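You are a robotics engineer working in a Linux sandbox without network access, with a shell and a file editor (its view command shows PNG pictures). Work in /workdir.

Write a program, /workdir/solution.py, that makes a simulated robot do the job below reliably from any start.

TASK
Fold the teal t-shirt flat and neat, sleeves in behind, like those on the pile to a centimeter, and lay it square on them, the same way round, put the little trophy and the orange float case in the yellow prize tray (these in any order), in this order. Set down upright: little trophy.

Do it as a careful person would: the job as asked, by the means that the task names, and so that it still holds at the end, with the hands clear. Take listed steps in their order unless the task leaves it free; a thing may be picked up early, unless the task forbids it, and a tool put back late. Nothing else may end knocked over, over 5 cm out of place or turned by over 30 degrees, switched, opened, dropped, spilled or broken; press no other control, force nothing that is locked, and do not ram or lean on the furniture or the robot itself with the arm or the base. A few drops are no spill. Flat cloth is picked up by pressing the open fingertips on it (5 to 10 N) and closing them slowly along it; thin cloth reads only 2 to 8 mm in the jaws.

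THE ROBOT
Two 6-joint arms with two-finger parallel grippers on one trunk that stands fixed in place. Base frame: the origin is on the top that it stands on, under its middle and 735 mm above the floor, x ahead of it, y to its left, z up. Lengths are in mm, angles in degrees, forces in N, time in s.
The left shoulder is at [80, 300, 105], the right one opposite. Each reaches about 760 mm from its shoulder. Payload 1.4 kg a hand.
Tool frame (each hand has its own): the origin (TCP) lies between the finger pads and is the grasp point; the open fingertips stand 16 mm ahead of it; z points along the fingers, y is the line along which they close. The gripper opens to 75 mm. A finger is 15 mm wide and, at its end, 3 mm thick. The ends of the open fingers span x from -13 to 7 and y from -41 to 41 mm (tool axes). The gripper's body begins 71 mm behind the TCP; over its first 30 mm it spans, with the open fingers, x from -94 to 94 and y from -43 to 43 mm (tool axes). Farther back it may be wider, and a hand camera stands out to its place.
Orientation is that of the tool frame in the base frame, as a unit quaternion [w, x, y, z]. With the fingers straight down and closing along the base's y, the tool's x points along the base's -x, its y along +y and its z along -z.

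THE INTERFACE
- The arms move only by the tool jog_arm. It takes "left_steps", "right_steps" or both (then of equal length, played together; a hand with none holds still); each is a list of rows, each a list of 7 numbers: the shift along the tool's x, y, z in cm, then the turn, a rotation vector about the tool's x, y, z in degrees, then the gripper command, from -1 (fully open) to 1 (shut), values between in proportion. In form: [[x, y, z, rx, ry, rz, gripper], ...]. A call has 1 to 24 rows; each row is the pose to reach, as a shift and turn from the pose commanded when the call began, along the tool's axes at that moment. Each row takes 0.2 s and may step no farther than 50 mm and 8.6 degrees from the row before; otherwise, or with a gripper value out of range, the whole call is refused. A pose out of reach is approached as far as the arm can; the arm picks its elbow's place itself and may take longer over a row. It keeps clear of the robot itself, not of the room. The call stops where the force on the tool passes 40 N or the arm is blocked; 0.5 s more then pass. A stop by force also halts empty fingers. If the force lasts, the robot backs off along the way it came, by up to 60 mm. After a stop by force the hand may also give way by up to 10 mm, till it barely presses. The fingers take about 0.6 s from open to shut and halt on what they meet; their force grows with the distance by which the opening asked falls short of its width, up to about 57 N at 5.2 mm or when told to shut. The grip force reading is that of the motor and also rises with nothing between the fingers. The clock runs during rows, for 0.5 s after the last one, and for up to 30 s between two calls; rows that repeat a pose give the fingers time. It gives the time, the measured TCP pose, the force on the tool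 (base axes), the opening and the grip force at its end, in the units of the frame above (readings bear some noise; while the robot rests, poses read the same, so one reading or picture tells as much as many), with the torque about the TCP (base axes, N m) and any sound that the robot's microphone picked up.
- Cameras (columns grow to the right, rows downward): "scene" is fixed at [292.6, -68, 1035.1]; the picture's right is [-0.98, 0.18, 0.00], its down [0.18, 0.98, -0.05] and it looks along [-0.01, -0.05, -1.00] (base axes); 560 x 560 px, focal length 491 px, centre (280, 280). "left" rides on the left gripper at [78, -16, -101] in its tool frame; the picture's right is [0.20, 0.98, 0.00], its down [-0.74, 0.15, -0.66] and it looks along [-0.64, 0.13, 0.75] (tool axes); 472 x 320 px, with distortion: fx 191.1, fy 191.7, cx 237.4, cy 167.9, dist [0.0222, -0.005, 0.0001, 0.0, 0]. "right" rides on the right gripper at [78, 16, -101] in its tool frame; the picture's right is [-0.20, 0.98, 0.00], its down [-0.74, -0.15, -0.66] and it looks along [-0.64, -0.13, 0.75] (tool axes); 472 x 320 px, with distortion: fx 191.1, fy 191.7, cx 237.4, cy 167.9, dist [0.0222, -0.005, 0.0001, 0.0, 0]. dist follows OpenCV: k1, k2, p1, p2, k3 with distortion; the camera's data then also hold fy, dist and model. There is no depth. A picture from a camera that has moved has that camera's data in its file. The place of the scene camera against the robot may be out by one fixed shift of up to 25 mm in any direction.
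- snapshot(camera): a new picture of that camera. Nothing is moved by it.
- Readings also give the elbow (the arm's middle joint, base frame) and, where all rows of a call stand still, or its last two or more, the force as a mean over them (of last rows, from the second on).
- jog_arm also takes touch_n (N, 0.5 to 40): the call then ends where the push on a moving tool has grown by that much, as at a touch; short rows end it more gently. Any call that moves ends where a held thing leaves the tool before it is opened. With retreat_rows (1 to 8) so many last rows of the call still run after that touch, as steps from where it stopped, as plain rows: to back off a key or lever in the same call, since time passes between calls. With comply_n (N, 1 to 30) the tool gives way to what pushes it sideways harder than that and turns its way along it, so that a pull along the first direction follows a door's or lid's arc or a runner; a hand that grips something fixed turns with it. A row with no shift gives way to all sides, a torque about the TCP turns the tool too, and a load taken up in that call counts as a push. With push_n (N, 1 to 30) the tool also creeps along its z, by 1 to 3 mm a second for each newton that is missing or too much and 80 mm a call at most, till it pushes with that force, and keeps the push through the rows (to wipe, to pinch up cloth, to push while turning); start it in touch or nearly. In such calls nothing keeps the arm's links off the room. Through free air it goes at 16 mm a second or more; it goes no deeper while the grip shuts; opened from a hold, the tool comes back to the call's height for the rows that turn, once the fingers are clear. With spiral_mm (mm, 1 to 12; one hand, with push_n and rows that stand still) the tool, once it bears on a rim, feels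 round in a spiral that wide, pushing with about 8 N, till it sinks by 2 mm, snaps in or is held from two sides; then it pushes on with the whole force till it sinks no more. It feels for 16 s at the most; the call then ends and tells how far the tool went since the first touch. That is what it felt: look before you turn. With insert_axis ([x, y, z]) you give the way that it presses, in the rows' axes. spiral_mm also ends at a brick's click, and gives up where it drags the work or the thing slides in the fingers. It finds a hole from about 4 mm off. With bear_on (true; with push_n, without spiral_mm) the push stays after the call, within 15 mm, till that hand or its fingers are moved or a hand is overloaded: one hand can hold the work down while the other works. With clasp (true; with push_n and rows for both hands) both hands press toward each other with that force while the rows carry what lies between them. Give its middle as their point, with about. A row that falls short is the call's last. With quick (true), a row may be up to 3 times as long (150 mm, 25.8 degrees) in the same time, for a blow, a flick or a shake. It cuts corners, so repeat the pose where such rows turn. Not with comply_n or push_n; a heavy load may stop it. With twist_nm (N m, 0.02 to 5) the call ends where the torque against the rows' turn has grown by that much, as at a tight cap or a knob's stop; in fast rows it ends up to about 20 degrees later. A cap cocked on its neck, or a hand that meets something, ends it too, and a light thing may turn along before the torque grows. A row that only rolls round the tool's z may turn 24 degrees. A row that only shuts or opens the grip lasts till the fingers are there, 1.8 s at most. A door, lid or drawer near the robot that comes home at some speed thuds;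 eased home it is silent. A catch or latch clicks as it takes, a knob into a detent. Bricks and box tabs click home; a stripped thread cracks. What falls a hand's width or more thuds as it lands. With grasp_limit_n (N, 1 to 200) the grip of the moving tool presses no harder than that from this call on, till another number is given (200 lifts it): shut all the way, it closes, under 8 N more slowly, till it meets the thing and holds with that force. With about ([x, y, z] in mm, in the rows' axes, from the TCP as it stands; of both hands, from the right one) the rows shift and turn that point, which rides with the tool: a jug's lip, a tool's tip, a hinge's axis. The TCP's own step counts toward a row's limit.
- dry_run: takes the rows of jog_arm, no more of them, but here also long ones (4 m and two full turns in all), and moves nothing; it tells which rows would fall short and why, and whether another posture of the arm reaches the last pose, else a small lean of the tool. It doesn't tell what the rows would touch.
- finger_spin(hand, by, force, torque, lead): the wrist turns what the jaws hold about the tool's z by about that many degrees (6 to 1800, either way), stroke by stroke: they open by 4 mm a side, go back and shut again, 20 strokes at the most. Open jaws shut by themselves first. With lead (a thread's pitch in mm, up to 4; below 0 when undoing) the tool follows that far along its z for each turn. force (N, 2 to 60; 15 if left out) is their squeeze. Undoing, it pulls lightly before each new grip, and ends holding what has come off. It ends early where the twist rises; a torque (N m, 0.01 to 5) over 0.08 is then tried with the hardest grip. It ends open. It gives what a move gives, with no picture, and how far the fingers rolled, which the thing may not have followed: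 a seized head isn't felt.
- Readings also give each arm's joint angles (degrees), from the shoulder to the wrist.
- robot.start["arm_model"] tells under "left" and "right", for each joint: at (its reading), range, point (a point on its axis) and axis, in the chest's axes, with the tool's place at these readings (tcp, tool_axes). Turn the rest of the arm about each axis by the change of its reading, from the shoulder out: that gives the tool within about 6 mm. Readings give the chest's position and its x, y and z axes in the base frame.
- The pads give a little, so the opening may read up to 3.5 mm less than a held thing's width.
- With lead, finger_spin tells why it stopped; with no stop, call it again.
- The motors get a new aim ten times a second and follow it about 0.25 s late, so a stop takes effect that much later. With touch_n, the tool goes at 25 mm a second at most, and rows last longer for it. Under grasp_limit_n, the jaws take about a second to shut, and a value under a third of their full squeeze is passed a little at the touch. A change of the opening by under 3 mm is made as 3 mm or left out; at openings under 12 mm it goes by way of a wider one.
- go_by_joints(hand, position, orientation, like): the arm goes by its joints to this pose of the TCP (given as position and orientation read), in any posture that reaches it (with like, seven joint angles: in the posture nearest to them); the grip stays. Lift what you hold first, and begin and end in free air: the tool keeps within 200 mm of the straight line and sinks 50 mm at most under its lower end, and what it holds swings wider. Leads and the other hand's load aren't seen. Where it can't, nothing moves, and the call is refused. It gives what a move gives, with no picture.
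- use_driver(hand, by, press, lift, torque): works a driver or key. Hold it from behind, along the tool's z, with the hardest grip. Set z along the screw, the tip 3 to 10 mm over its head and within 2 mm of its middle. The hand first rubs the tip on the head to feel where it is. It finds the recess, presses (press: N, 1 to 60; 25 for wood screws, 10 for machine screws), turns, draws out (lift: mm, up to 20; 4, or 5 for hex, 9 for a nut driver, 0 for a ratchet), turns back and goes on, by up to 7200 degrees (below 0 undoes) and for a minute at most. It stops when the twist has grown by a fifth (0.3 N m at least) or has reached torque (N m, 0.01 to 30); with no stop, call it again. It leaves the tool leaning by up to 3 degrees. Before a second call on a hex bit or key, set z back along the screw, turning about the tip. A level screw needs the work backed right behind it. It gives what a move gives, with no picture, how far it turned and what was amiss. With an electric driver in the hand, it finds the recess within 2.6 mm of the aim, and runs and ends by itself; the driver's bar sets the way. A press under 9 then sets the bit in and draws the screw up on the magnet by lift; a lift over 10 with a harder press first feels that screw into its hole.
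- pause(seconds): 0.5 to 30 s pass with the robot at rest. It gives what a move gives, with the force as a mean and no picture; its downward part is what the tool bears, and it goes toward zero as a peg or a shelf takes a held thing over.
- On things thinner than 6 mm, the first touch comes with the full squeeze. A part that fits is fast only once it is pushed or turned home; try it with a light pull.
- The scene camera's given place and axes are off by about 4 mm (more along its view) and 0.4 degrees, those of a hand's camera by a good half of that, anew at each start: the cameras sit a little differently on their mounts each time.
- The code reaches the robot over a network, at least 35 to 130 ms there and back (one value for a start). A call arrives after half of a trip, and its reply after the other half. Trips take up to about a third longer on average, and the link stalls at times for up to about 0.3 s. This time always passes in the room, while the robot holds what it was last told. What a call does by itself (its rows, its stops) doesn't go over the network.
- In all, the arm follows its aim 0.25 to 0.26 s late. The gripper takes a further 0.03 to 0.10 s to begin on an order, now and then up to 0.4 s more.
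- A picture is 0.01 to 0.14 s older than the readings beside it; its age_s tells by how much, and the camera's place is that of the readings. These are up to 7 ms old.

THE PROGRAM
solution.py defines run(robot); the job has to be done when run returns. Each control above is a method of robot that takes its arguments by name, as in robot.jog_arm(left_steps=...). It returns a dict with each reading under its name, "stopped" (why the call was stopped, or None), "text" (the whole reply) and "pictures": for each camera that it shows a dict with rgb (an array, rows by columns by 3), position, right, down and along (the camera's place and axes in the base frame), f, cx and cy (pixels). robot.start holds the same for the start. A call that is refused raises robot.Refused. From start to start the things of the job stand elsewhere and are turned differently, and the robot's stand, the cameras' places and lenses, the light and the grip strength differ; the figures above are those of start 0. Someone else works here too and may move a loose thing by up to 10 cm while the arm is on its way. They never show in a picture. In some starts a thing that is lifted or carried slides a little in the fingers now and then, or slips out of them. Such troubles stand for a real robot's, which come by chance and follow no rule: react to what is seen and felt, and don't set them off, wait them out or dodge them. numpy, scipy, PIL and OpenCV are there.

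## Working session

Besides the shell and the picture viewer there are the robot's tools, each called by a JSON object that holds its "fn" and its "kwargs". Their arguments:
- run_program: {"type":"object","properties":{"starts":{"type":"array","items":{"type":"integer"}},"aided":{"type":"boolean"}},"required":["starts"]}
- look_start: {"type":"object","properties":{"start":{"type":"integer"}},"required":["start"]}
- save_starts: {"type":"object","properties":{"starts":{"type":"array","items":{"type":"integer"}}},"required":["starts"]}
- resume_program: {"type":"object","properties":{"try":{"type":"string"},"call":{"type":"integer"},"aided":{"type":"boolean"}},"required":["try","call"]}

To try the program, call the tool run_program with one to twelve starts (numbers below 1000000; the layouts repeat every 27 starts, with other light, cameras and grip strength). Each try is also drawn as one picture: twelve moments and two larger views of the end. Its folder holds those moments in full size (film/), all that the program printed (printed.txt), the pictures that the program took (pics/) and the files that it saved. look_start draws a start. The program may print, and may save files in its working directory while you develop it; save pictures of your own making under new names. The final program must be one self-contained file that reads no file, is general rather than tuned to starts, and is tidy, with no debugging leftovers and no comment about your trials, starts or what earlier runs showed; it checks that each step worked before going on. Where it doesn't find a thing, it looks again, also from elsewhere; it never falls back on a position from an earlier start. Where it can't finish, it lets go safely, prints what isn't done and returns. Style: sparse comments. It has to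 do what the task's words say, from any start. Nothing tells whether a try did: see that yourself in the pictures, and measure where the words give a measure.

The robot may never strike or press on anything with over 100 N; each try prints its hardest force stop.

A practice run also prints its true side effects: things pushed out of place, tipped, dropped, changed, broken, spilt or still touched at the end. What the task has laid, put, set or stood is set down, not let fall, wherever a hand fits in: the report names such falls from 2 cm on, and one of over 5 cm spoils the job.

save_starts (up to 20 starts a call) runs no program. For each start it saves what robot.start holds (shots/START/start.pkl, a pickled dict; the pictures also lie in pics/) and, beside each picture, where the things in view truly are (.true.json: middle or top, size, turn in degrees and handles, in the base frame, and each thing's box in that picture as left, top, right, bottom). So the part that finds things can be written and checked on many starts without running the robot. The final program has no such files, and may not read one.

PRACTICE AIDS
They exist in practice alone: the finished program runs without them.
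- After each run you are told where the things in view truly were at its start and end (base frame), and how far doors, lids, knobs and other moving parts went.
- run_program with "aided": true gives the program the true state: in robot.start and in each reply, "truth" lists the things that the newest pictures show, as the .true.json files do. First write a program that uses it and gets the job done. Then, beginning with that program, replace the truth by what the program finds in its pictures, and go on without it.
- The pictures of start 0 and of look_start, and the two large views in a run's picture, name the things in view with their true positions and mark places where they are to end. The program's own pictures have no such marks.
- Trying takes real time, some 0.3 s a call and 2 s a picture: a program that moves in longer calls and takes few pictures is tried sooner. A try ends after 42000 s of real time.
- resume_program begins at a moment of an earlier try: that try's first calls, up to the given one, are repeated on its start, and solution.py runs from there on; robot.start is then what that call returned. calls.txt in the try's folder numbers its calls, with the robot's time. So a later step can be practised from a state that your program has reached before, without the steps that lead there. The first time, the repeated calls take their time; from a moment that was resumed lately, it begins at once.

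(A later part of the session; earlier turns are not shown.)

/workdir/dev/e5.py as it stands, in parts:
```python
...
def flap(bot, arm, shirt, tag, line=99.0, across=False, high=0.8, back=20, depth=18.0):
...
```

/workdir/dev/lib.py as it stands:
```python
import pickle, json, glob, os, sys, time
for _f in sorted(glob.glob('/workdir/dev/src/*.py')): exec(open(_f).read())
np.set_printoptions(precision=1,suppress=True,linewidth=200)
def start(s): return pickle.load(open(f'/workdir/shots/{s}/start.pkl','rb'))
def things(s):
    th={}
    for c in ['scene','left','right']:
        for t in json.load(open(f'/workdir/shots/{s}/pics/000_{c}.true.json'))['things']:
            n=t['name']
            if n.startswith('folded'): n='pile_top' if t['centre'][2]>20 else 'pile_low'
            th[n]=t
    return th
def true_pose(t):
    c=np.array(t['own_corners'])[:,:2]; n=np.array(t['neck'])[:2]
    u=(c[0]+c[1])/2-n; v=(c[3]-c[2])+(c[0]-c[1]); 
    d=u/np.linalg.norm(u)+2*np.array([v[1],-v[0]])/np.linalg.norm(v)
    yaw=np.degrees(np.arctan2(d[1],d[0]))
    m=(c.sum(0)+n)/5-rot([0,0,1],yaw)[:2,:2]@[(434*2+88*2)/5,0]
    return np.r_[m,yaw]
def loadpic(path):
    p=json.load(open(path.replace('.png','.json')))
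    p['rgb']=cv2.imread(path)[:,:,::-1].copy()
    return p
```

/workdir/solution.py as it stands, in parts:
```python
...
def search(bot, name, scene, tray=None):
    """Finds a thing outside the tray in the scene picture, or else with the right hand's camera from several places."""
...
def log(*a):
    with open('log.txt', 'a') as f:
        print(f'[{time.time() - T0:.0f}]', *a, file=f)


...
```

View /workdir/dev/o.png

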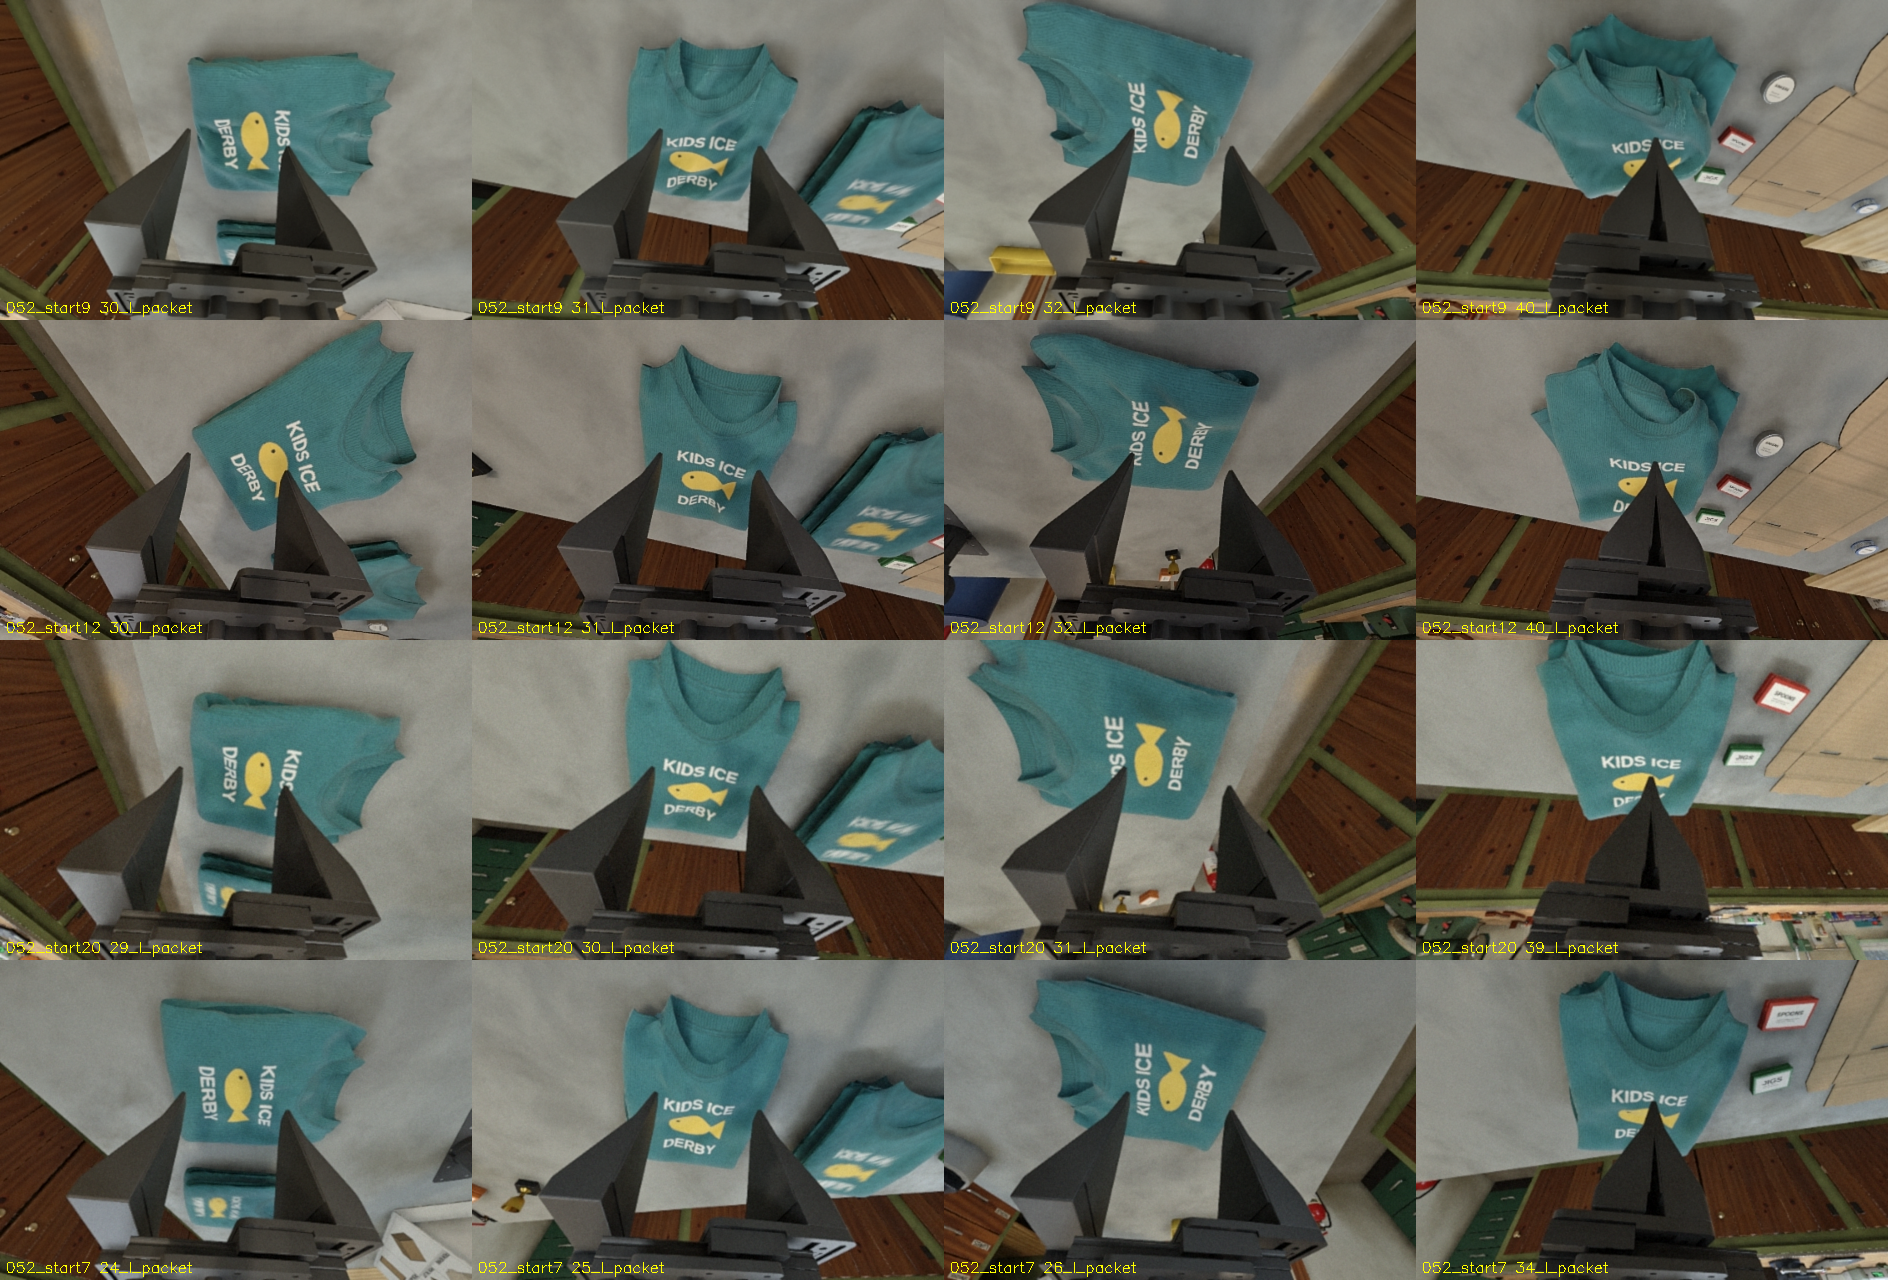

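```bash
cd /workdir; for s in 9 12 20 19 7; do echo == $s; grep "\] over\|pulls\|\] held\|\] fold\|\] grips\|\] track" runs/052_start$s/log.txt | sed 's/^\[[0-9]*\] //' | cut -c1-130; done
```

```text
== 9
track [76.7 51.3 -0.8] 0.86
grips [238.2 147. ] ends [-37.2  34. ]
track [85.7 47.3 -3.1] 0.45 15
track [87.5 44.7 -2.5] 0.39 10
track [88.1 45.7 -2.5] 0.26 2
track [88.2 45.7 -2.4] 0.25 3
over [nan nan nan nan nan nan nan 5.3 3.5 1.2 nan]
pulls [9.9 7.1]
track [87.9 45.7 -2.5] 0.28 5
over [ nan  nan  nan  nan  nan  nan  nan  3.5  1.5 -0.4  nan]
pulls [4.  2.7]
track [87.9 45.8 -2.5] 0.25 4
held [-47.3  27. ]
track [87.1 46.4 -2.8] 1.0
fold -1 [-91.2 -92.3 -92.  -91.4 -90.8 -90.8 -90.2 -89.1 -88.1 -87.6 -86.8 -85.3]
track [ 81.4 -51.5   0. ] 0.83
grips [237.8 146.5] ends [-42.6  23.1]
track [ 86.9 -40.7  -1.4] 0.48 32
track [ 91.3 -34.1  -4. ] 0.47 31
track [ 94.1 -31.9  -4.4] 0.46 39
track [ 93.4 -31.1  -4.9] 0.39 38
over [ nan  nan  nan  nan  nan  nan -0.9 -3.8 -6.8 -9.1 -5.5]
pulls [0.9 0. ]
track [ 93.7 -30.9  -4.9] 0.4 39
over [  nan   nan   nan   nan   nan   nan  -2.4  -4.7  -7.2 -10.4  -4.7]
pulls [0. 0.]
held [-43.3  23.4]
track [ 87.2 -40.9  -1.6] 0.59
fold 1 [91.6 94.3 92.2 90.2 87.2 85.6 83.  80.3 76.4 72.8 74.1 74.9]
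corners [24.4 94.6] [ 15.2 -81.1] grips [44.3 71.5] [ 35.  -58.6] middle -8.017140435641604
== 12
track [ 79.6 -60.7  -0.4] 0.97
grips [238. 146.] ends [-37.  35.]
track [ 81.7 -54.7  -0.2] 0.79 43
track [ 82.3 -53.8  -0.4] 0.75 43
track [ 82.3 -53.9  -0.3] 0.69 43
track [ 82.3 -53.7  -0.4] 0.65 43
over [nan nan nan 6.9 7.4 7.1 nan nan nan nan nan]
pulls [12.5 12.3]
track [ 82.4 -53.7  -0.4] 0.63 43
over [nan nan nan 2.2 3.4 3.9 3.4 3.1 nan nan nan]
pulls [4.6 5.5]
track [ 82.3 -53.8  -0.4] 0.59 41
held [-50.7  15.2]
track [ 83.2 -53.1  -0.5] 0.97
fold 1 [87.9 86.7 86.6 86.3 86.7 88.2 89.  89.3 89.8 89.6 87.1 85.3]
track [78.9 55.4 -1.1] 0.88
grips [238.2 145. ] ends [-32.4  22.2]
track [88.3 45.2 -2.1] 0.58 37
track [91.1 42.2 -0.9] 0.52 37
track [92.3 40.4 -0.2] 0.44 37
track [93.7 38.4  0.5] 0.26 22
over [  nan   nan  -2.6  -4.2  -2.8  -3.1  -5.9  -8.5  -9.6 -10.4   nan]
pulls [0. 0.]
track [93.8 38.3  0.6] 0.26 22
over [  nan   nan  -3.1  -4.3  -2.9  -4.   -6.2  -8.2  -9.8 -10.2   nan]
pulls [0. 0.]
held [-32.1  27.7]
track [92.4 38.6  0.6] 0.82
fold -1 [-82.5 -82.6 -82.6 -84.  -83.1 -83.3 -80.  -76.9 -74.7 -73.9 -72.3 -68. ]
corners [14.6 85.7] [ 15.1 -82.7] grips [34.7 64.3] [ 36.6 -59.6] middle 8.56951771309299
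== 20
track [76.1 50.1 -0.2] 0.88
grips [238.  147.5] ends [-37.   33.5]
track [82.6 45.3 -1. ] 0.86 43
track [85.1 42.5 -0.2] 0.84 43
track [86.1 41.8  0.1] 0.73 42
track [87.4 40.7  0.5] 0.65 39
over [nan nan nan nan 6.3 5.7 4.1 nan nan nan nan]
pulls [10.9  8.9]
track [87.4 40.7  0.5] 0.62 38
over [nan nan nan nan 4.5 3.6 2.3 nan nan nan nan]
pulls [5.7 3.8]
track [87.4 40.8  0.5] 0.61 38
held [-52.4  23.8]
track [87.5 40.6  0.5] 0.99
fold -1 [-87.2 -86.9 -87.7 -86.8 -87.1 -88.  -87.7 -87.3 -86.4 -85.7 -83.7 -80. ]
track [ 78.9 -55.8   0.2] 0.84
grips [238.8 147.4] ends [-34.3  26.2]
track [ 82.7 -50.    0.1] 0.51 31
track [ 85.9 -46.3  -1.2] 0.35 30
track [ 85.9 -43.6  -1.6] 0.29 30
track [ 85.7 -50.    0.2] 0.16 17
over [  nan   nan   nan  10.7   7.9   4.3  -0.3  -4.8 -12.  -14.2 -14.9]
pulls [16.5  0. ]
track [ 85.7 -50.3   0.3] 0.15 16
over [  nan   nan   7.9   5.1   4.1   1.   -2.7  -7.1 -12.2 -14.9 -15. ]
pulls [11.4  0. ]
track [ 85.7 -50.3   0.2] 0.14 15
held [-57.1  19.5]
track [ 81.6 -46.8  -0.6] 0.78
fold 1 [90.3 89.  88.2 85.8 83.5 81.7 79.8 77.5 78.  78.4 80.3 80.6]
corners [21.6 90.1] [ 16.2 -79.4] grips [40.9 68.7] [ 35.5 -56.1] middle -2.3881652022484996
== 19
track [76.3 54.8 -0.4] 0.66
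grips [237.8 148.9] ends [-36.8  32.1]
track [82.7 41.5  0.2] 0.33 0
track [84.  41.2  0.9] 0.3 0
track [83.7 40.8  0.5] 0.21 0
track [82.4 37.2 -0.1] 0.16 0
over [ nan  nan  nan  nan 13.9 13.6 12.2  nan  nan  nan  nan]
pulls [16. 16.]
track [82.5 35.8  0. ] 0.13 0
over [nan nan nan 7.9 7.4 6.2 3.6 1.1 nan nan nan]
pulls [4. 4.]
track [82.4 35.8 -0. ] 0.12 0
held [-54.3  12.6]
track [83.3 38.5  0.2] 0.39
fold -1 [-78.6 -78.9 -78.3 -77.5 -77.  -76.8 -75.5 -74.7 -73.4 -72.  -70.4 -67.5]
track [ 77.2 -56.6  -0.3] 0.62
grips [238.3 147.9] ends [-17.3  39.1]
track [ 83.5 -47.5  -0.4] 0.44 31
track [ 89.7 -42.1  -2.4] 0.37 28
track [ 90.5 -38.8  -3.4] 0.38 38
track [ 90.6 -37.4  -3.9] 0.28 29
over [nan nan nan nan 7.1 8.9 9.4 9.7 9.4 8.9 nan]
pulls [12.7 16.4]
track [ 90.8 -37.2  -4.1] 0.19 19
over [ nan  nan  nan -0.1  1.4  2.3  0.8 -1.  -1.5 -2.8 -0.5]
pulls [2.4 0. ]
held [-25.5  24.8]
track [ 88.1 -37.7  -3.9] 0.84
fold 1 [ 95.   94.8  94.3  94.2  95.   98.2  99.2 101.4 102.8 103.4 101.4 101.3]
corners [18.9 95.4] [ 16.2 -76.4] grips [39.  73.6] [ 35.5 -52. ] middle 16.933500431488376
== 7
track [ 75.7 -54.    0.2] 0.99
grips [238.6 146.5] ends [-37.6  34.5]
track [ 80.2 -47.7   2.1] 0.77 43
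track [ 80.6 -46.9   1.8] 0.67 43
track [ 80.7 -46.8   1.8] 0.61 42
track [ 80.8 -46.6   1.8] 0.57 39
over [nan nan nan 6.4 5.9 5.8 4.3 nan nan nan nan]
pulls [10.8  9.3]
track [ 80.8 -46.5   1.7] 0.54 38
over [nan nan nan 2.8 2.5 2.  1.1 nan nan nan nan]
pulls [3.9 1.8]
track [ 81.1 -46.2   1.7] 0.54 37
held [-48.4  23.6]
track [ 81.3 -46.4   1.8] 0.84
fold 1 [89.5 89.8 89.6 88.3 86.6 88.2 88.6 88.2 87.6 87.3 85.3 81.9]
track [79.2 56.6 -0.6] 0.79
grips [238.5 147.3] ends [-37.   23.7]
track [82.8 46.6 -0.3] 0.51 37
track [91.4 45.   0.1] 0.46 36
track [98.4 38.4  2.6] 0.36 35
track [98.6 34.1  4.4] 0.26 27
over [nan nan 4.8 5.4 5.4 5.8 5.5 4.8 3.8 2.9 nan]
pulls [10.3  7.2]
track [98.6 33.7  4.5] 0.15 16
over [ nan  nan  4.   3.5  3.3  3.9  3.4  2.5  1.3  0.5 -0.8]
pulls [6.7 1.4]
track [100.5  35.    4.2] 0.1 10
held [-52.2  24.5]
track [98.3 33.1  4.9] 0.83
fold -1 [-81.5 -85.4 -87.7 -89.  -89.2 -89.9 -89.8 -90.2 -90.3 -90.4 -89.3 -88.8]
corners [15.3 89.2] [ 14.  -82.9] grips [34.4 65.8] [ 32.8 -60.3] middle -2.233071598920497
```

```bash
cd /workdir; cat > dev/f2.py <<'E'
import sys,glob,re,numpy as np
np.set_printoptions(precision=0,suppress=True,linewidth=200)
import warnings; warnings.simplefilter('ignore')
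def arr(s): return np.array([float(x) for x in s.split()])
for r in sys.argv[1:]:
  for d in sorted(glob.glob(f'/workdir/runs/{r}_start*')):
    L=[re.sub(r'^\[\d+\] ','',l) for l in open(d+'/log.txt')]
    gi=[i for i,l in enumerate(L) if l.startswith('grips')]; fi=[i for i,l in enumerate(L) if l.startswith('fold ')]
    if len(fi)<2: continue
    out=[]
    W=0
    for g,f in zip(gi,fi):
        seg=L[g:f+1]
        tr=[arr(re.search(r'\[(.*?)\]',l).group(1)) for l in [[l for l in L[:g] if l.startswith('track')][-1]]+seg if l.startswith('track')] if any(l.startswith('track') for l in L[:g]) else None
        ov=[arr(re.search(r'\[(.*?)\]',l).group(1)) for l in seg if l.startswith('over')]
        ends=arr(re.findall(r'\[(.*?)\]',L[g])[1])
        top=re.search(r"'top_z': ([\d.]+)",[l for l in seg if l.startswith('flap')][0]).group(1)
        side=int(L[f].split()[1]); v=np.abs(arr(re.search(r'\[(.*?)\]',L[f]).group(1))); W=W+v
        sl=(tr[-1]-tr[0])*[1,-side,-side] if tr else np.zeros(3)
        out.append(f"s{side:2d} e{ends[1]:3.0f} ov{np.nanmean(ov[0][6:10]) if ov else np.nan:4.0f} sl{sl[0]:3.0f},{sl[1]:3.0f},{sl[2]:4.1f} top{float(top):3.0f}")
    t=[re.search(r'top ([\d.]+)',l).group(1) for l in L if 'STATE packet' in l]
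    print(d[-11:].rjust(11),' | '.join(out),'W',W[[1,5,8,10]],'pk',t[-1] if t else '')
E
python3 dev/f2.py 045 050 051 052; grep -n "lines=\|^HALF_STRIP\|apex=" runs/045_start0/solution.py runs/05[012]_start*/solution.py | awk -F: '!s[substr($1,1,8) $2]++' | cut -c1-190
```

```text
/045_start0 s-1 e 40 ov   4 sl  8, -8, 0.3 top 18 | s 1 e 30 ov   5 sl 17,-20, 4.6 top 25 W [184. 185. 182. 171.] pk 37.0
045_start12 s 1 e 38 ov nan sl  3, -8,-0.1 top 24 | s-1 e 32 ov  -5 sl  6,-15, 2.4 top 32 W [192. 171. 181. 176.] pk 44.0
045_start14 s 1 e 41 ov  -0 sl 12,-13, 2.3 top 22 | s-1 e 35 ov   7 sl  8,-13, 3.0 top 28 W [187. 190. 185. 177.] pk 34.0
045_start15 s 1 e 39 ov  -2 sl  8, -9, 0.3 top 23 | s-1 e 38 ov  12 sl 13,-14, 1.7 top 31 W [182. 186. 190. 186.] pk 38.0
045_start16 s 1 e 40 ov  -2 sl  5, -4,-0.2 top 23 | s-1 e 36 ov   4 sl  9,-13, 2.4 top 25 W [188. 189. 185. 176.] pk 35.0
045_start20 s-1 e 40 ov  10 sl  6, -4,-0.9 top 24 | s 1 e 32 ov  -0 sl 18,-24, 6.9 top 27 W [188. 185. 182. 177.] pk 35.0
045_start21 s-1 e 38 ov   3 sl 15,-17, 2.7 top 20 | s 1 e 31 ov   1 sl  5,-12, 1.7 top 27 W [186. 187. 188. 178.] pk 38.0
045_start22 s 1 e 40 ov   8 sl  8,-12, 1.3 top 22 | s-1 e 34 ov   5 sl 15,-20, 3.9 top 31 W [186. 188. 189. 183.] pk 34.0
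045_start24 s 1 e 41 ov  -3 sl  5, -8, 0.2 top 24 | s-1 e 37 ov nan sl 17,-20, 4.7 top 37 W [193. 192. 186. 176.] pk 32.0
/045_start6 s 1 e 42 ov   6 sl  2, -9, 0.1 top 22 | s-1 e 31 ov   0 sl 17,-28, 6.5 top 29 W [187. 187. 188. 182.] pk 33.0
/045_start7 s 1 e 42 ov   2 sl  6, -7,-1.6 top 23 | s-1 e 43 ov   9 sl 10,-22, 6.0 top 22 W [186. 188. 185. 182.] pk 38.0
/045_start9 s-1 e 40 ov   1 sl 14,-14, 1.8 top 20 | s 1 e 33 ov  -0 sl  9,-20, 3.9 top 26 W [184. 186. 188. 182.] pk 38.0
/051_start1 s 1 e 38 ov  -0 sl  4,-11, 0.1 top 21 | s-1 e 19 ov  12 sl 29,-34, 9.6 top 29 W [179. 180. 184. 179.] pk 35.0
051_start11 s 1 e 42 ov   1 sl  4, -3,-2.0 top 32 | s-1 e 25 ov  18 sl 16,-19, 6.4 top 27 W [ nan 166. 165. 159.] pk 35.0
051_start13 s 1 e 37 ov   8 sl  6,-12, 1.1 top 20 | s-1 e 28 ov  10 sl 17,-24, 5.6 top 26 W [179. 184. 185. 178.] pk 33.0
051_start17 s-1 e 38 ov   2 sl 15,-14, 1.2 top 22 | s 1 e 27 ov   0 sl 11, -8, 0.8 top 27 W [185. 179. 178. 173.] pk 34.0
051_start19 s-1 e 38 ov   2 sl 21,-27, 5.2 top 18 | s 1 e 28 ov   4 sl  7,-11, 1.2 top 28 W [178. 181. 182. 181.] pk 30.0
/051_start2 s 1 e 40 ov   1 sl  5, -8,-0.0 top 22 | s-1 e 32 ov nan sl 11,-19, 3.8 top 24 W [179. 182. 181. 175.] pk 31.0
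051_start23 s 1 e 39 ov  -2 sl  8,-10, 0.9 top 22 | s-1 e 26 ov   8 sl 19,-19, 4.0 top 24 W [183. 183. 178. 170.] pk 32.0
051_start26 s-1 e 38 ov   5 sl  9,-13, 1.0 top 19 | s 1 e 24 ov  -3 sl  8,-16, 3.7 top 28 W [184. 179. 173. 169.] pk 40.0
/051_start3 s 1 e 40 ov  -2 sl  7,-10,-1.3 top 36 | s-1 e 35 ov   6 sl 26,-29, 9.1 top 29 W [171. 176. 179. 175.] pk 35.0
/051_start4 s-1 e 41 ov  12 sl 14,-10,-1.2 top 24 | s 1 e 26 ov nan sl 15,-25, 6.6 top 26 W [185. 187. 183. 175.] pk 40.0
/051_start5 s 1 e 37 ov   5 sl  5, -7, 0.2 top 23 | s-1 e 39 ov   9 sl 10,-13, 1.2 top 25 W [182. 180. 182. 178.] pk 39.0
/051_start8 s 1 e 38 ov nan sl  4,-10, 0.6 top 25 | s-1 e 35 ov   9 sl 16,-25, 6.3 top 23 W [180. 182. 182. 176.] pk 37.0
/052_start0 s-1 e 34 ov   2 sl 12,-12, 1.1 top 20 | s 1 e 20 ov   5 sl  9, -6,-0.9 top 29 W [180. 179. 179. 174.] pk 33.0
052_start11 s 1 e 34 ov   7 sl  9, -6,-1.4 top 26 | s-1 e 16 ov   3 sl  6,-15, 3.4 top 24 W [179. 180. 178. 174.] pk 32.0
052_start12 s 1 e 35 ov nan sl  4, -8, 0.1 top 20 | s-1 e 22 ov  -9 sl 14,-17, 1.7 top 34 W [169. 172. 164. 159.] pk 44.0
052_start14 s 1 e 31 ov   3 sl 10,-11, 1.5 top 23 | s-1 e 22 ov  11 sl 14,-11, 1.1 top 29 W [171. 177. 178. 176.] pk 35.0
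052_start16 s 1 e 31 ov  -2 sl  5, -5,-0.5 top 23 | s-1 e 22 ov   2 sl 18,-19, 5.1 top 24 W [178. 178. 175. 169.] pk 33.0
052_start19 s-1 e 32 ov  12 sl  7,-16, 0.6 top 19 | s 1 e 39 ov   9 sl 11,-19, 3.6 top 27 W [174. 175. 176. 172.] pk 32.0
052_start20 s-1 e 34 ov   4 sl 11,-10, 0.7 top 19 | s 1 e 26 ov  -8 sl  3, -9, 0.8 top 31 W [176. 170. 164. 164.] pk 49.0
052_start22 s 1 e 34 ov -10 sl  6, -8, 0.1 top 31 | s-1 e 39 ov   5 sl 19,-16, 5.0 top 28 W [188. 180. 178. 173.] pk 37.0
052_start24 s 1 e 33 ov   0 sl  4, -6,-0.4 top 21 | s-1 e 26 ov nan sl  8,-12, 1.4 top 22 W [178. 177. 173. 166.] pk 33.0
/052_start6 s 1 e 33 ov   5 sl  4,-13, 0.5 top 22 | s-1 e 28 ov  -1 sl 23,-25, 5.3 top 33 W [178. 178. 176. 170.] pk 38.0
/052_start7 s 1 e 34 ov   4 sl  6, -8,-1.6 top 26 | s-1 e 24 ov   4 sl 19,-24, 5.5 top 26 W [175. 178. 178. 175.] pk 32.0
/052_start9 s-1 e 34 ov   3 sl 10, -5,-2.0 top 19 | s 1 e 23 ov  -5 sl  6,-11, 1.6 top 31 W [187. 176. 164. 161.] pk 40.0
runs/045_start0/solution.py:939:HALF_STRIP, FOLD_Z = 91.5, (5, 8)
runs/045_start0/solution.py:940:P = dict(apex=(95, 48), endz=(22, 24), lines=((100, 88), (103, 84)), short=12, end=474, top=66, lean=35, bias=0, along=-8, near=6, lag=11,  #D
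runs/050_start20/solution.py:944:HALF_STRIP, FOLD_Z = 91.5, (5, 8)
runs/050_start20/solution.py:945:P = dict(apex=(95, 48), endz=(22, 24), lines=((100, 88), (103, 84)), short=12, end=474, top=66, lean=35, bias=0, along=-8, near=6, lag=11,  #D
runs/051_start1/solution.py:953:HALF_STRIP, FOLD_Z = 88.5, (5, 8)
runs/051_start1/solution.py:954:P = dict(apex=(95, 48), endz=(22, 24), lines=((97, 87), (100, 83)), short=12, end=474, top=66, lean=35, bias=0, along=-8, near=6, lag=11,  #D
runs/052_start0/solution.py:956:HALF_STRIP, FOLD_Z = 86.0, (5, 8)
runs/052_start0/solution.py:957:P = dict(apex=(95, 48), endz=(22, 24), lines=((94.5, 84.5), (97.5, 80.5)), short=12, end=488, top=66, lean=35, bias=0, along=3,  #D
```

```bash
cd /workdir; python3 - <<'E'
import cv2,glob,numpy as np
rows=[]
for d,k in (('052_start12',1),('052_start9',1),('052_start20',1),('052_start22',0),('052_start7',1)):
    S=sorted(glob.glob(f'runs/{d}/v/*S_flap.png'))[k]; n=int(S.split('/')[-1][:2])
    a=cv2.imread(S)[130:430,110:410]; a=cv2.resize(a,(320,320),interpolation=cv2.INTER_CUBIC)
    b=cv2.imread(glob.glob(f'runs/{d}/v/{n-1:02d}_*held.png')[0]); c=cv2.imread(glob.glob(f'runs/{d}/v/{n+1:02d}_*flap.png')[0])
    r=np.hstack([a,b,c]); r=np.clip(r*1.35,0,255).astype(np.uint8); cv2.putText(r,d,(5,15),0,0.5,(0,255,255),1); rows.append(r)
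cv2.imwrite('dev/o.png',np.vstack(rows))
E
```

```text
(no output)
```

View /workdir/dev/o.png

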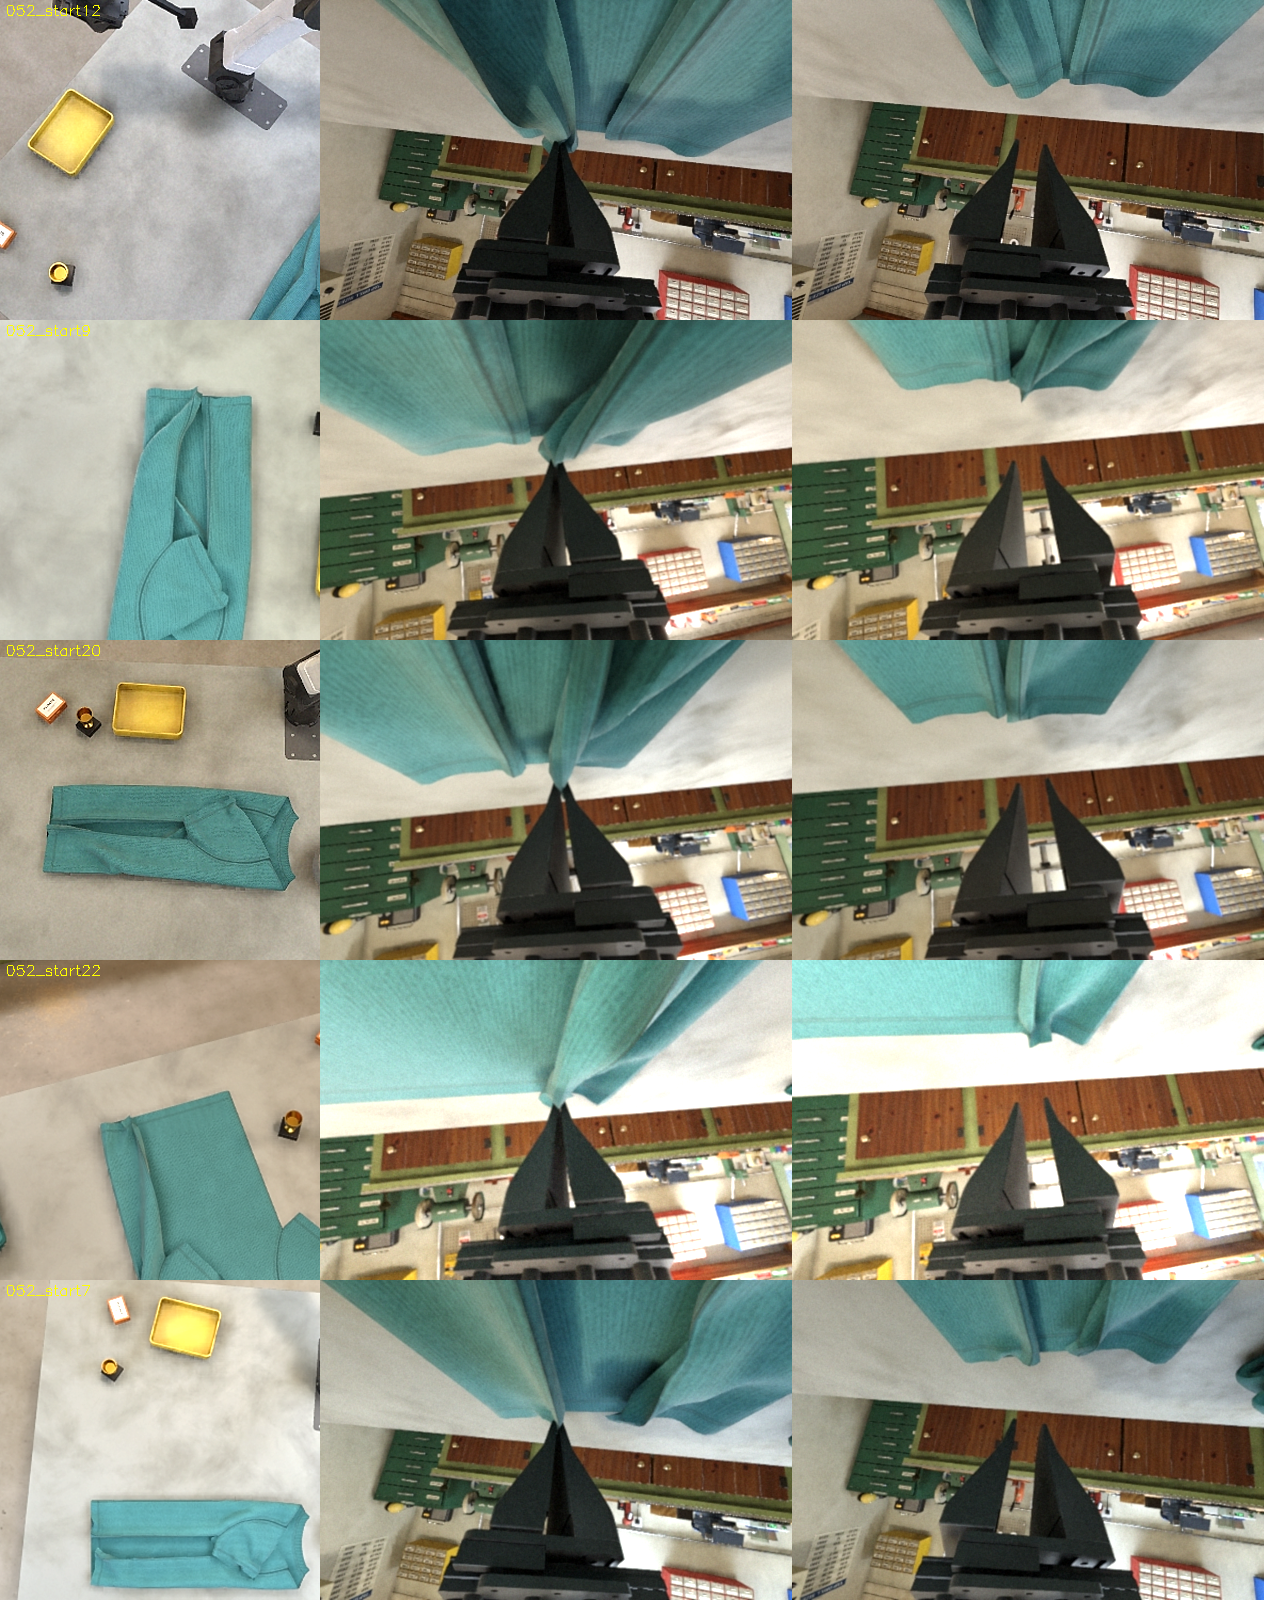

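```bash
cd /workdir; cat > dev/f3.py <<'E'
import sys,glob,re,numpy as np
np.set_printoptions(precision=0,suppress=True,linewidth=200)
import warnings; warnings.simplefilter('ignore')
def arr(s): return np.array([float(x) for x in s.split()])
rows=[]
for r in sys.argv[1:]:
  for d in sorted(glob.glob(f'/workdir/runs/{r}_start*')):
    L=[re.sub(r'^\[\d+\] +','',l) for l in open(d+'/log.txt')]
    gi=[i for i,l in enumerate(L) if l.startswith('grips')]; fi=[i for i,l in enumerate(L) if l.startswith('fold ')]
    for n,(g,f) in enumerate(zip(gi,fi)):
        seg=L[g:f+1]; side=int(L[f].split()[1]); hem='r' if side>0 else 'l'
        top=float(re.search(r"'top_z': ([\d.]+)",[l for l in seg if l.startswith('flap')][0]).group(1))
        ov=[arr(re.search(r'\[(.*?)\]',l).group(1)) for l in seg if l.startswith('over')]
        def mv(h,seg): return [(arr(re.search(r'aim=\[(.*?)\]',l).group(1)),arr(re.search(r' d=\[(.*?)\]',l).group(1)),float(re.search(r'gap=([\d.]+)',l).group(1))) for l in seg if re.match(r't=\S+ '+h,l)]
        H=mv(hem,seg); S=mv('l' if hem=='r' else 'r',seg); H0=mv(hem,L[:g])[-1]
        miss=sum('gaps' in l for l in L[(fi[n-1] if n else 0):g])
        rows.append((np.nanmean(ov[0][6:10]),f"{d[-11:]:>11} n{n} s{side:2d} top{top:3.0f} miss{miss-1} hem0 z{H0[0][2]+H0[1][2]:4.1f} x{H0[0][0]:4.0f} gap {H[0][2]:.1f} {S[0][2]:.1f} dy {np.array([h[1][1]*side for h in H[:4]])} dz {np.array([h[1][2] for h in H[:4]])} dx {np.array([h[1][0] for h in H[:4]])} Sdz {np.array([h[1][2] for h in S[:4]])}"))
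rows=[r for r in rows if np.isfinite(r[0])]; rows.sort()
for o,s in rows[:10]+rows[30:34]+rows[-8:]: print(f'{o:4.0f}',s)
E
python3 dev/f3.py 045 051 052; grep -n "snapshot\|jog_arm\|go_by" runs/052_start12/calls.txt | awk '$2>84 && $2<112' | tr '\n' ';' | sed 's/[0-9]*://g'; grep "t=.* r aim\|goal\|grips" runs/052_start12/log.txt | awk '/goal/{n++} n==2' | head -20 | cut -c1-90
```

```text
 -10 052_start22 n0 s 1 top 31 miss0 hem0 z 2.9 x 496 gap 1.8 1.5 dy [ 0. -1. -2. -2.] dz [-4. -5. -5. -5.] dx [ 2.  0. -1. -1.] Sdz [-2. -3. -2. -1.]
  -9 052_start12 n1 s-1 top 34 miss1 hem0 z 3.4 x 498 gap 1.9 1.8 dy [3. 1. 1. 1.] dz [-2. -4. -4. -4.] dx [-0. -3. -3. -3.] Sdz [-3. -3. -2. -1.]
  -8 052_start20 n1 s 1 top 31 miss0 hem0 z 0.4 x 503 gap 3.6 1.7 dy [ 1. -1.  0. -1.] dz [-4. -5. -4. -4.] dx [ 1.  0. -1. -1.] Sdz [-1. -1. -1. -1.]
  -5 /052_start9 n1 s 1 top 31 miss0 hem0 z 4.2 x 506 gap 1.9 1.9 dy [ 0. -1. -1. -2.] dz [-2. -5. -5. -4.] dx [ 3. -1. -1. -0.] Sdz [-2. -2. -3. -1.]
  -5 045_start12 n1 s-1 top 32 miss0 hem0 z 4.7 x 502 gap 1.9 1.6 dy [ 0. -1. -1. -2.] dz [-3. -5. -5. -4.] dx [ 0. -0. -0. -1.] Sdz [-2. -1. -2. -1.]
  -3 045_start24 n0 s 1 top 24 miss0 hem0 z 0.5 x 497 gap 1.9 1.6 dy [ 0. -1. -0. -2.] dz [-3. -5. -6. -4.] dx [ 0. -2. -1. -1.] Sdz [-2. -2. -3. -2.]
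  -3 051_start26 n1 s 1 top 28 miss0 hem0 z 4.1 x 502 gap 2.0 1.8 dy [-0. -1.  0. -1.] dz [-3. -5. -4. -4.] dx [-0. -0. -2. -1.] Sdz [-1.  0. -1. -1.]
  -2 045_start15 n0 s 1 top 23 miss0 hem0 z 2.9 x 503 gap 1.8 1.8 dy [ 1. -1. -1. -1.] dz [-3. -4. -4. -5.] dx [ 1. -0.  0. -0.] Sdz [-3. -2. -1. -1.]
  -2 045_start16 n0 s 1 top 23 miss0 hem0 z 3.7 x 507 gap 1.7 1.7 dy [ 1. -2. -1. -3.] dz [-4. -6. -6. -5.] dx [ 0. -1.  0. -1.] Sdz [-3. -1. -3. -1.]
  -2 051_start23 n0 s 1 top 22 miss0 hem0 z-1.6 x 494 gap 1.8 1.3 dy [ 0. -1. -1. -1.] dz [-5. -6. -6. -6.] dx [-0. -2. -1. -1.] Sdz [-1. -0. -2. -1.]
   3 045_start21 n0 s-1 top 20 miss0 hem0 z 4.2 x 499 gap 1.8 1.4 dy [ 2. -0. -1. -1.] dz [-3. -4. -6. -6.] dx [ 2. -0.  0. -0.] Sdz [-1.  1. -1. -1.]
   3 052_start14 n0 s 1 top 23 miss0 hem0 z-0.3 x 498 gap 1.4 1.7 dy [ 2. -1. -2. -2.] dz [-6. -7. -6. -7.] dx [3. 0. 1. 1.] Sdz [-2. -1. -1. -1.]
   3 /052_start9 n0 s-1 top 19 miss1 hem0 z 4.4 x 496 gap 1.9 1.2 dy [3. 2. 2. 3.] dz [-4. -4. -5. -5.] dx [-0. -1. -1. -2.] Sdz [-2. -2. -2. -0.]
   4 /045_start0 n0 s-1 top 18 miss0 hem0 z 1.4 x 496 gap 1.9 1.6 dy [ 0. -1. -0.  0.] dz [-4. -5. -5. -6.] dx [ 0. -2. -2. -2.] Sdz [-1. -0.  1. -1.]
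  10 045_start20 n0 s-1 top 24 miss0 hem0 z 1.6 x 501 gap 1.7 1.7 dy [2. 1. 1. 1.] dz [-3. -4. -5. -5.] dx [ 0. -1. -1. -1.] Sdz [-1.  0. -1. -0.]
  10 051_start13 n1 s-1 top 26 miss0 hem0 z 3.8 x 503 gap 1.8 1.6 dy [1. 0. 1. 1.] dz [-5. -6. -6. -6.] dx [ 2. -0. -1. -2.] Sdz [-2. -2. -1. -1.]
  11 052_start14 n1 s-1 top 29 miss1 hem0 z 1.6 x 496 gap 1.7 1.7 dy [5. 3. 2. 1.] dz [-3. -5. -6. -5.] dx [ 0. -1. -2. -2.] Sdz [-3. -4. -3. -4.]
  12 /051_start4 n0 s-1 top 24 miss1 hem0 z 2.1 x 492 gap 1.5 1.3 dy [ 2.  2.  1. -0.] dz [-6. -5. -6. -6.] dx [-1. -2. -3. -3.] Sdz [-2. -0. -1. -0.]
  12 045_start15 n1 s-1 top 31 miss1 hem0 z 4.4 x 514 gap 1.8 1.8 dy [2. 1. 0. 1.] dz [-1. -4. -4. -5.] dx [-1. -2. -2. -3.] Sdz [-2.  0. -0. -1.]
  12 /051_start1 n1 s-1 top 29 miss0 hem0 z 2.6 x 500 gap 2.0 1.7 dy [ 2. -1. -0.  0.] dz [-3. -6. -5. -4.] dx [ 2.  0. -0. -1.] Sdz [-1. -1. -2. -1.]
  12 052_start19 n0 s-1 top 19 miss0 hem0 z 4.0 x 500 gap 2.1 1.4 dy [ 1.  0. -0. -1.] dz [-5. -4. -5. -4.] dx [ 2.  1.  2. -0.] Sdz [-2. -3. -1. -0.]
  18 051_start11 n1 s-1 top 27 miss0 hem0 z 3.3 x 507 gap 2.0 1.7 dy [ 1. -1. -1.  1.] dz [-2. -4. -4. -5.] dx [ 1. -1. -2. -0.] Sdz [-1. -3. -2. -3.]
93 84.3 s go_by_joints;94 86.2 s go_by_joints;95 87.5 s jog_arm;96 88.2 s jog_arm;97 89.2 s jog_arm;98 91.3 s jog_arm;99 92.5 s jog_arm;100 94.5 s go_by_joints;101 96.5 s go_by_joints;102 96.6 s snapshot;103 98.5 s go_by_joints;104 100.4 s go_by_joints;105 101.7 s jog_arm;106 102.5 s jog_arm;107 103.5 s jog_arm;108 105.4 s jog_arm;109 105.4 s snapshot;110 106.9 s jog_arm;111 107.7 s jog_arm;112 108.5 s jog_arm;113 109.6 s jog_arm;114 111.4 s jog_arm;[1867] goal [75. 55.  0.] 6.001052601185297
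[1881]  t=86.2 r aim=[413.8   4.   69. ] d=[-0.1  1.9  1.8] dr=[ 0.2 -0.2  0.1] F=[-5.5 -2
[1885]  t=87.5 r aim=[413.8   4.   38. ] d=[-1.   0.8  1.7] dr=[-0.1  0.2 -0.1] F=[0.  1.9
[1888]  t=88.2 r aim=[413.8   4.   26. ] d=[-1.2  0.8  2.4] dr=[-0.   0.1 -0.1] F=[-5.9 -4
[1914]  t=89.2 r aim=[413.8   4.    4. ] d=[ 0.  -0.7  0.2] dr=[-0.3  0.4 -0.2] F=[-2.7 -1
[1999]  t=91.3 r aim=[404.5 121.8   4.2] d=[ 1.9 -8.3 -0.4] dr=[-0.7  0.2 -0. ] F=[-7.3 -9
[2035]  t=92.5 r aim=[404.5 121.8  59.2] d=[ 4.3 -3.8 -3.4] dr=[ 2.7 -2.4 -0.1] F=[-7.3 -9
[2048]  t=96.5 r aim=[ 185. -485.  205.] d=[ 2.  -2.2  1. ] dr=[-0.3 -0.2  0.2] F=[ 0.9  0
[2056]  t=98.5 r aim=[ 173.8 -197.8   65. ] d=[0.8 2.  1. ] dr=[ 0.6 -0.4 -0. ] F=[ 1.1 -1
[2067]  t=101.7 r aim=[ 173.8 -197.8   34. ] d=[-1.2  1.1  1.2] dr=[ 0.3 -0.  -0. ] F=[ 0.
[2070]  t=102.5 r aim=[ 173.8 -197.8   22. ] d=[-0.3  0.6  1.9] dr=[ 0.3 -0.  -0.1] F=[2.5
[2097]  t=103.5 r aim=[ 173.8 -197.8    0. ] d=[-0.7 -0.3  1.4] dr=[ 0.4  0.2 -0.1] F=[0.8
[2192]  t=105.4 r aim=[ 177.2 -184.3    1.4] d=[-2.9 -4.6 -0.1] dr=[-0.3  0.8  0.3] F=[ 1.
[2490] grips [238.2 145. ] ends [-32.4  22.2]
[2601]  t=113.6 r aim=[178.8 -99.8  95. ] d=[ 1.9 -4.6 -3.1] dr=[-0.5 -0.1 -0.3] F=[-3.1 -
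[2674]  t=115.4 r aim=[188.4 -27.4  95. ] d=[ 0.8 -5.4 -2.6] dr=[-0.7  0.  -0.3] F=[-1.3 -
[2765]  t=117.0 r aim=[193.7  39.2  63.2] d=[ 1.3 -3.7 -1.7] dr=[-0.5  0.5 -0.6] F=[-3.  -
[2832]  t=118.1 r aim=[195.1  72.5  32.8] d=[ 0.9 -4.  -1.3] dr=[-0.5  0.6 -0.8] F=[-2.1 -
[2930]  t=119.0 r aim=[195.1  72.5  22. ] d=[ 1.9 -1.   1.6] dr=[-0.   0.4 -0.8] F=[ 1.  -
[3080]  t=121.5 r aim=[194.7 108.5  82. ] d=[ 1.7 -2.3 -3.5] dr=[-0.2  0.5  0.2] F=[-2.2 -
```

```bash
cd /workdir; cat /tmp/ed.py; cat dev/fake.py | head -40; ls dev/e*.py | tail -3; tail -25 $(ls -t dev/e*.py | head -1); grep -n "goal\|track" runs/052_start12/log.txt | sed -n 8,14p;  for s in 9 20; do grep -n "snapshot\|jog_arm\|go_by" runs/052_start$s/calls.txt | awk '$2>84 && $2<112' | tr '\n' ';' | sed 's/[0-9]*://g; s/_by_joints//g; s/_arm//g'; echo; done
```

```text
import re
def sub(f,a,b,n=1):
    p='/workdir/dev/src/'+f; s=open(p).read(); assert s.count(a)>=1,(f,a); open(p,'w').write(s.replace(a,b) if n==0 else s.replace(a,b,n))
def between(f,a,b,new):
    p='/workdir/dev/src/'+f; s=open(p).read(); i=s.index(a); j=s.index(b,i) if b else len(s); open(p,'w').write(s[:i]+new+s[j:])
# runs solution.py against a kinematic stand-in (pictures are rendered teal outlines) to catch plain bugs
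import sys,os; exec(open('/workdir/dev/lib.py').read())
os.environ['FAKE']='1'
_t=open('/workdir/dev/t8.py').read(); exec(_t[_t.index('def segs'):_t.index("if __name__")])
class Refused(Exception): pass
class Fake:
    Refused=Refused
    def __init__(s,n):
        s.start=start(n); s.th=things(n); s.pose=true_pose(s.th['teal t-shirt']); s.r=dict(s.start); s.arm={h:Arm(s.start,h) for h in('left','right')}
        s.cmd={h:(np.array(s.r[h+'_position']),from_quat(s.r[h+'_orientation'])) for h in s.arm}; s.c0=dict(s.cmd); s.r['stopped']=None; s.r['text']=''; s.calls=0
    def set(s,h,p,R,g=None):
        s.cmd[h]=(p,R); p=p.copy(); p[2]=max(p[2],-R[2,2]*16)
        q,ok=s.arm[h].inverse(p,R,np.array(s.r[h+'_joint angles'])[Arm.JOINTS])
        if not ok: q,ok=s.arm[h].inverse(p,R)
        if not ok: print('FAKE: unreachable',h,p)
        a=np.zeros(7); a[Arm.JOINTS]=q; s.r=dict(s.r); s.r.update({h+'_position':p.tolist(),h+'_orientation':to_quat(R),h+'_joint angles':a.tolist()})
        if g is not None: s.r[h+'_finger_gap']=max(3.5,37.5*(1-g))
    def go_by_joints(s,hand,position,orientation,like=None):
        s.calls+=1; s.r['t']+=1.2; s.set(hand,np.array(position),from_quat(orientation)); return s.r
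    def jog_arm(s,**kw):
        s.calls+=1
        for h in s.arm:
            rows=kw.get(h+'_steps')
            if not rows: continue
            assert 1<=len(rows)<=24; p0,R0=s.cmd[h]; pp,Rp=p0,R0; k=3 if kw.get('quick') else 1
            for r in rows:
                p,R=p0+R0@np.array(r[:3])*10,R0@turn(np.array(r[3:6]))
                if np.linalg.norm(p-pp)>50*k or np.linalg.norm(turn_vector(R@Rp.T))>8.6*k: raise Refused(f'step {np.linalg.norm(p-pp)} {np.linalg.norm(turn_vector(R@Rp.T))}')
                pp,Rp=p,R; s.set(h,p,R,r[6])
            s.r['t']+=.2*len(rows)+.5
        s.clash(); return s.r
    def clash(s):
        q={h:np.array(s.r[h+'_joint angles'])[Arm.JOINTS] for h in s.arm}
        n=near(s.arm['left'],q['left'],s.arm['right'],q['right'],1)[0]
        if n[0]<112: print('FAKE near',s.calls,n,np.round(s.cmd['left'][0]),np.round(s.cmd['right'][0]))
    def dry_run(s,**kw): return dict(text='every row is in reach')
    def pause(s,seconds): return s.r
    def snapshot(s,camera):
        pic=dict(s.start['pictures'][camera])
        if camera!='scene':
dev/e7.py
dev/e8.py
dev/e9.py
    take_edge(bot, arm, placed(pose, [along, edge - bite]), pose[2], wide)
    first, last = (local(frame, bot.where(arm)[0])[1] for frame in (pile, pose))
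    last += aim[1]
    for k, part in enumerate(path(first, last)):
        bot.move({arm: [Aim(with_z(placed(pile, [along + aim[0], v]), z), edge_axes(pile[2], lean), 0, 0) for v, z, lean in part]}, step=step, **(dict(quick=True) if quick else {}))
        bot.trim([arm])
        peek(bot, arm, f'p{k}'); corners_log(bot, f'mid{k}', pile)
    log('CORN hand', local(pile, bot.where(arm)[0]), last)
    let_go(bot, {arm: out * unit(pile[2] + 90)}, 24)
    corners_log(bot, 'laid', pile)


def run(robot):
    bot = resume(robot, 20, '045_start20')
    bot.scene()
    pile = true_pile()
    pose, size, views = packet_on_table(bot, np.array([496.6, 172.2, -2.6]), False)
    corners_log(bot, 'before', pile)
    V = [dict(path=lambda a, b: [[(a, 20, 15), (a + 15, 55, 0), (-125, 85, 0), (-30, 95, 0)], [(b - 35, 92, 0), (b - 15, 70, 10)], [(b, 56, 25)]], aim=(-4, 8)),
         dict(path=lambda a, b: [[(a, 25, 15), (a + 15, 75, 0), (-130, 112, -15), (-30, 122, -15)], [(b - 45, 115, -10), (b - 15, 72, 5)], [(b, 56, 25)]], aim=(-4, 8)),
         ][int(os.environ.get('V', nth()))]
    transfer(bot, pile, pose, views, **V)
    bot.move({bot.left: [bot.left.aim.but(gap=72)]})
    packet_views(bot, pile, 70)
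    side_looks(bot, pile)
94:[1781] track [ 82.3 -53.8  -0.4] 0.59 41
105:[1866] track [ 83.2 -53.1  -0.5] 0.97
107:[1867] goal [75. 55.  0.] 6.001052601185297
122:[2049] track [78.9 55.4 -1.1] 0.88
144:[2605] track [88.3 45.2 -2.1] 0.58 37
147:[2677] track [91.1 42.2 -0.9] 0.52 37
150:[2769] track [92.3 40.4 -0.2] 0.44 37
97 85.6 s go;98 87.5 s go;99 87.5 s snapshot;100 90.3 s go;101 92.2 s go;102 93.0 s jog;103 93.8 s jog;104 94.8 s jog;105 96.9 s jog;106 98.2 s jog;107 100.2 s go;108 102.2 s go;109 102.2 s snapshot;110 104.2 s go;111 106.1 s go;112 107.4 s jog;113 108.3 s jog;114 109.3 s jog;115 111.2 s jog;
90 85.3 s go;91 87.1 s go;92 87.2 s snapshot;93 89.9 s go;94 91.8 s go;95 93.2 s jog;96 93.9 s jog;97 95.5 s jog;98 97.5 s jog;99 99.0 s jog;100 101.1 s go;101 103.1 s go;102 103.2 s snapshot;103 105.2 s go;104 107.3 s go;105 108.6 s jog;106 109.4 s jog;107 110.6 s jog;
```

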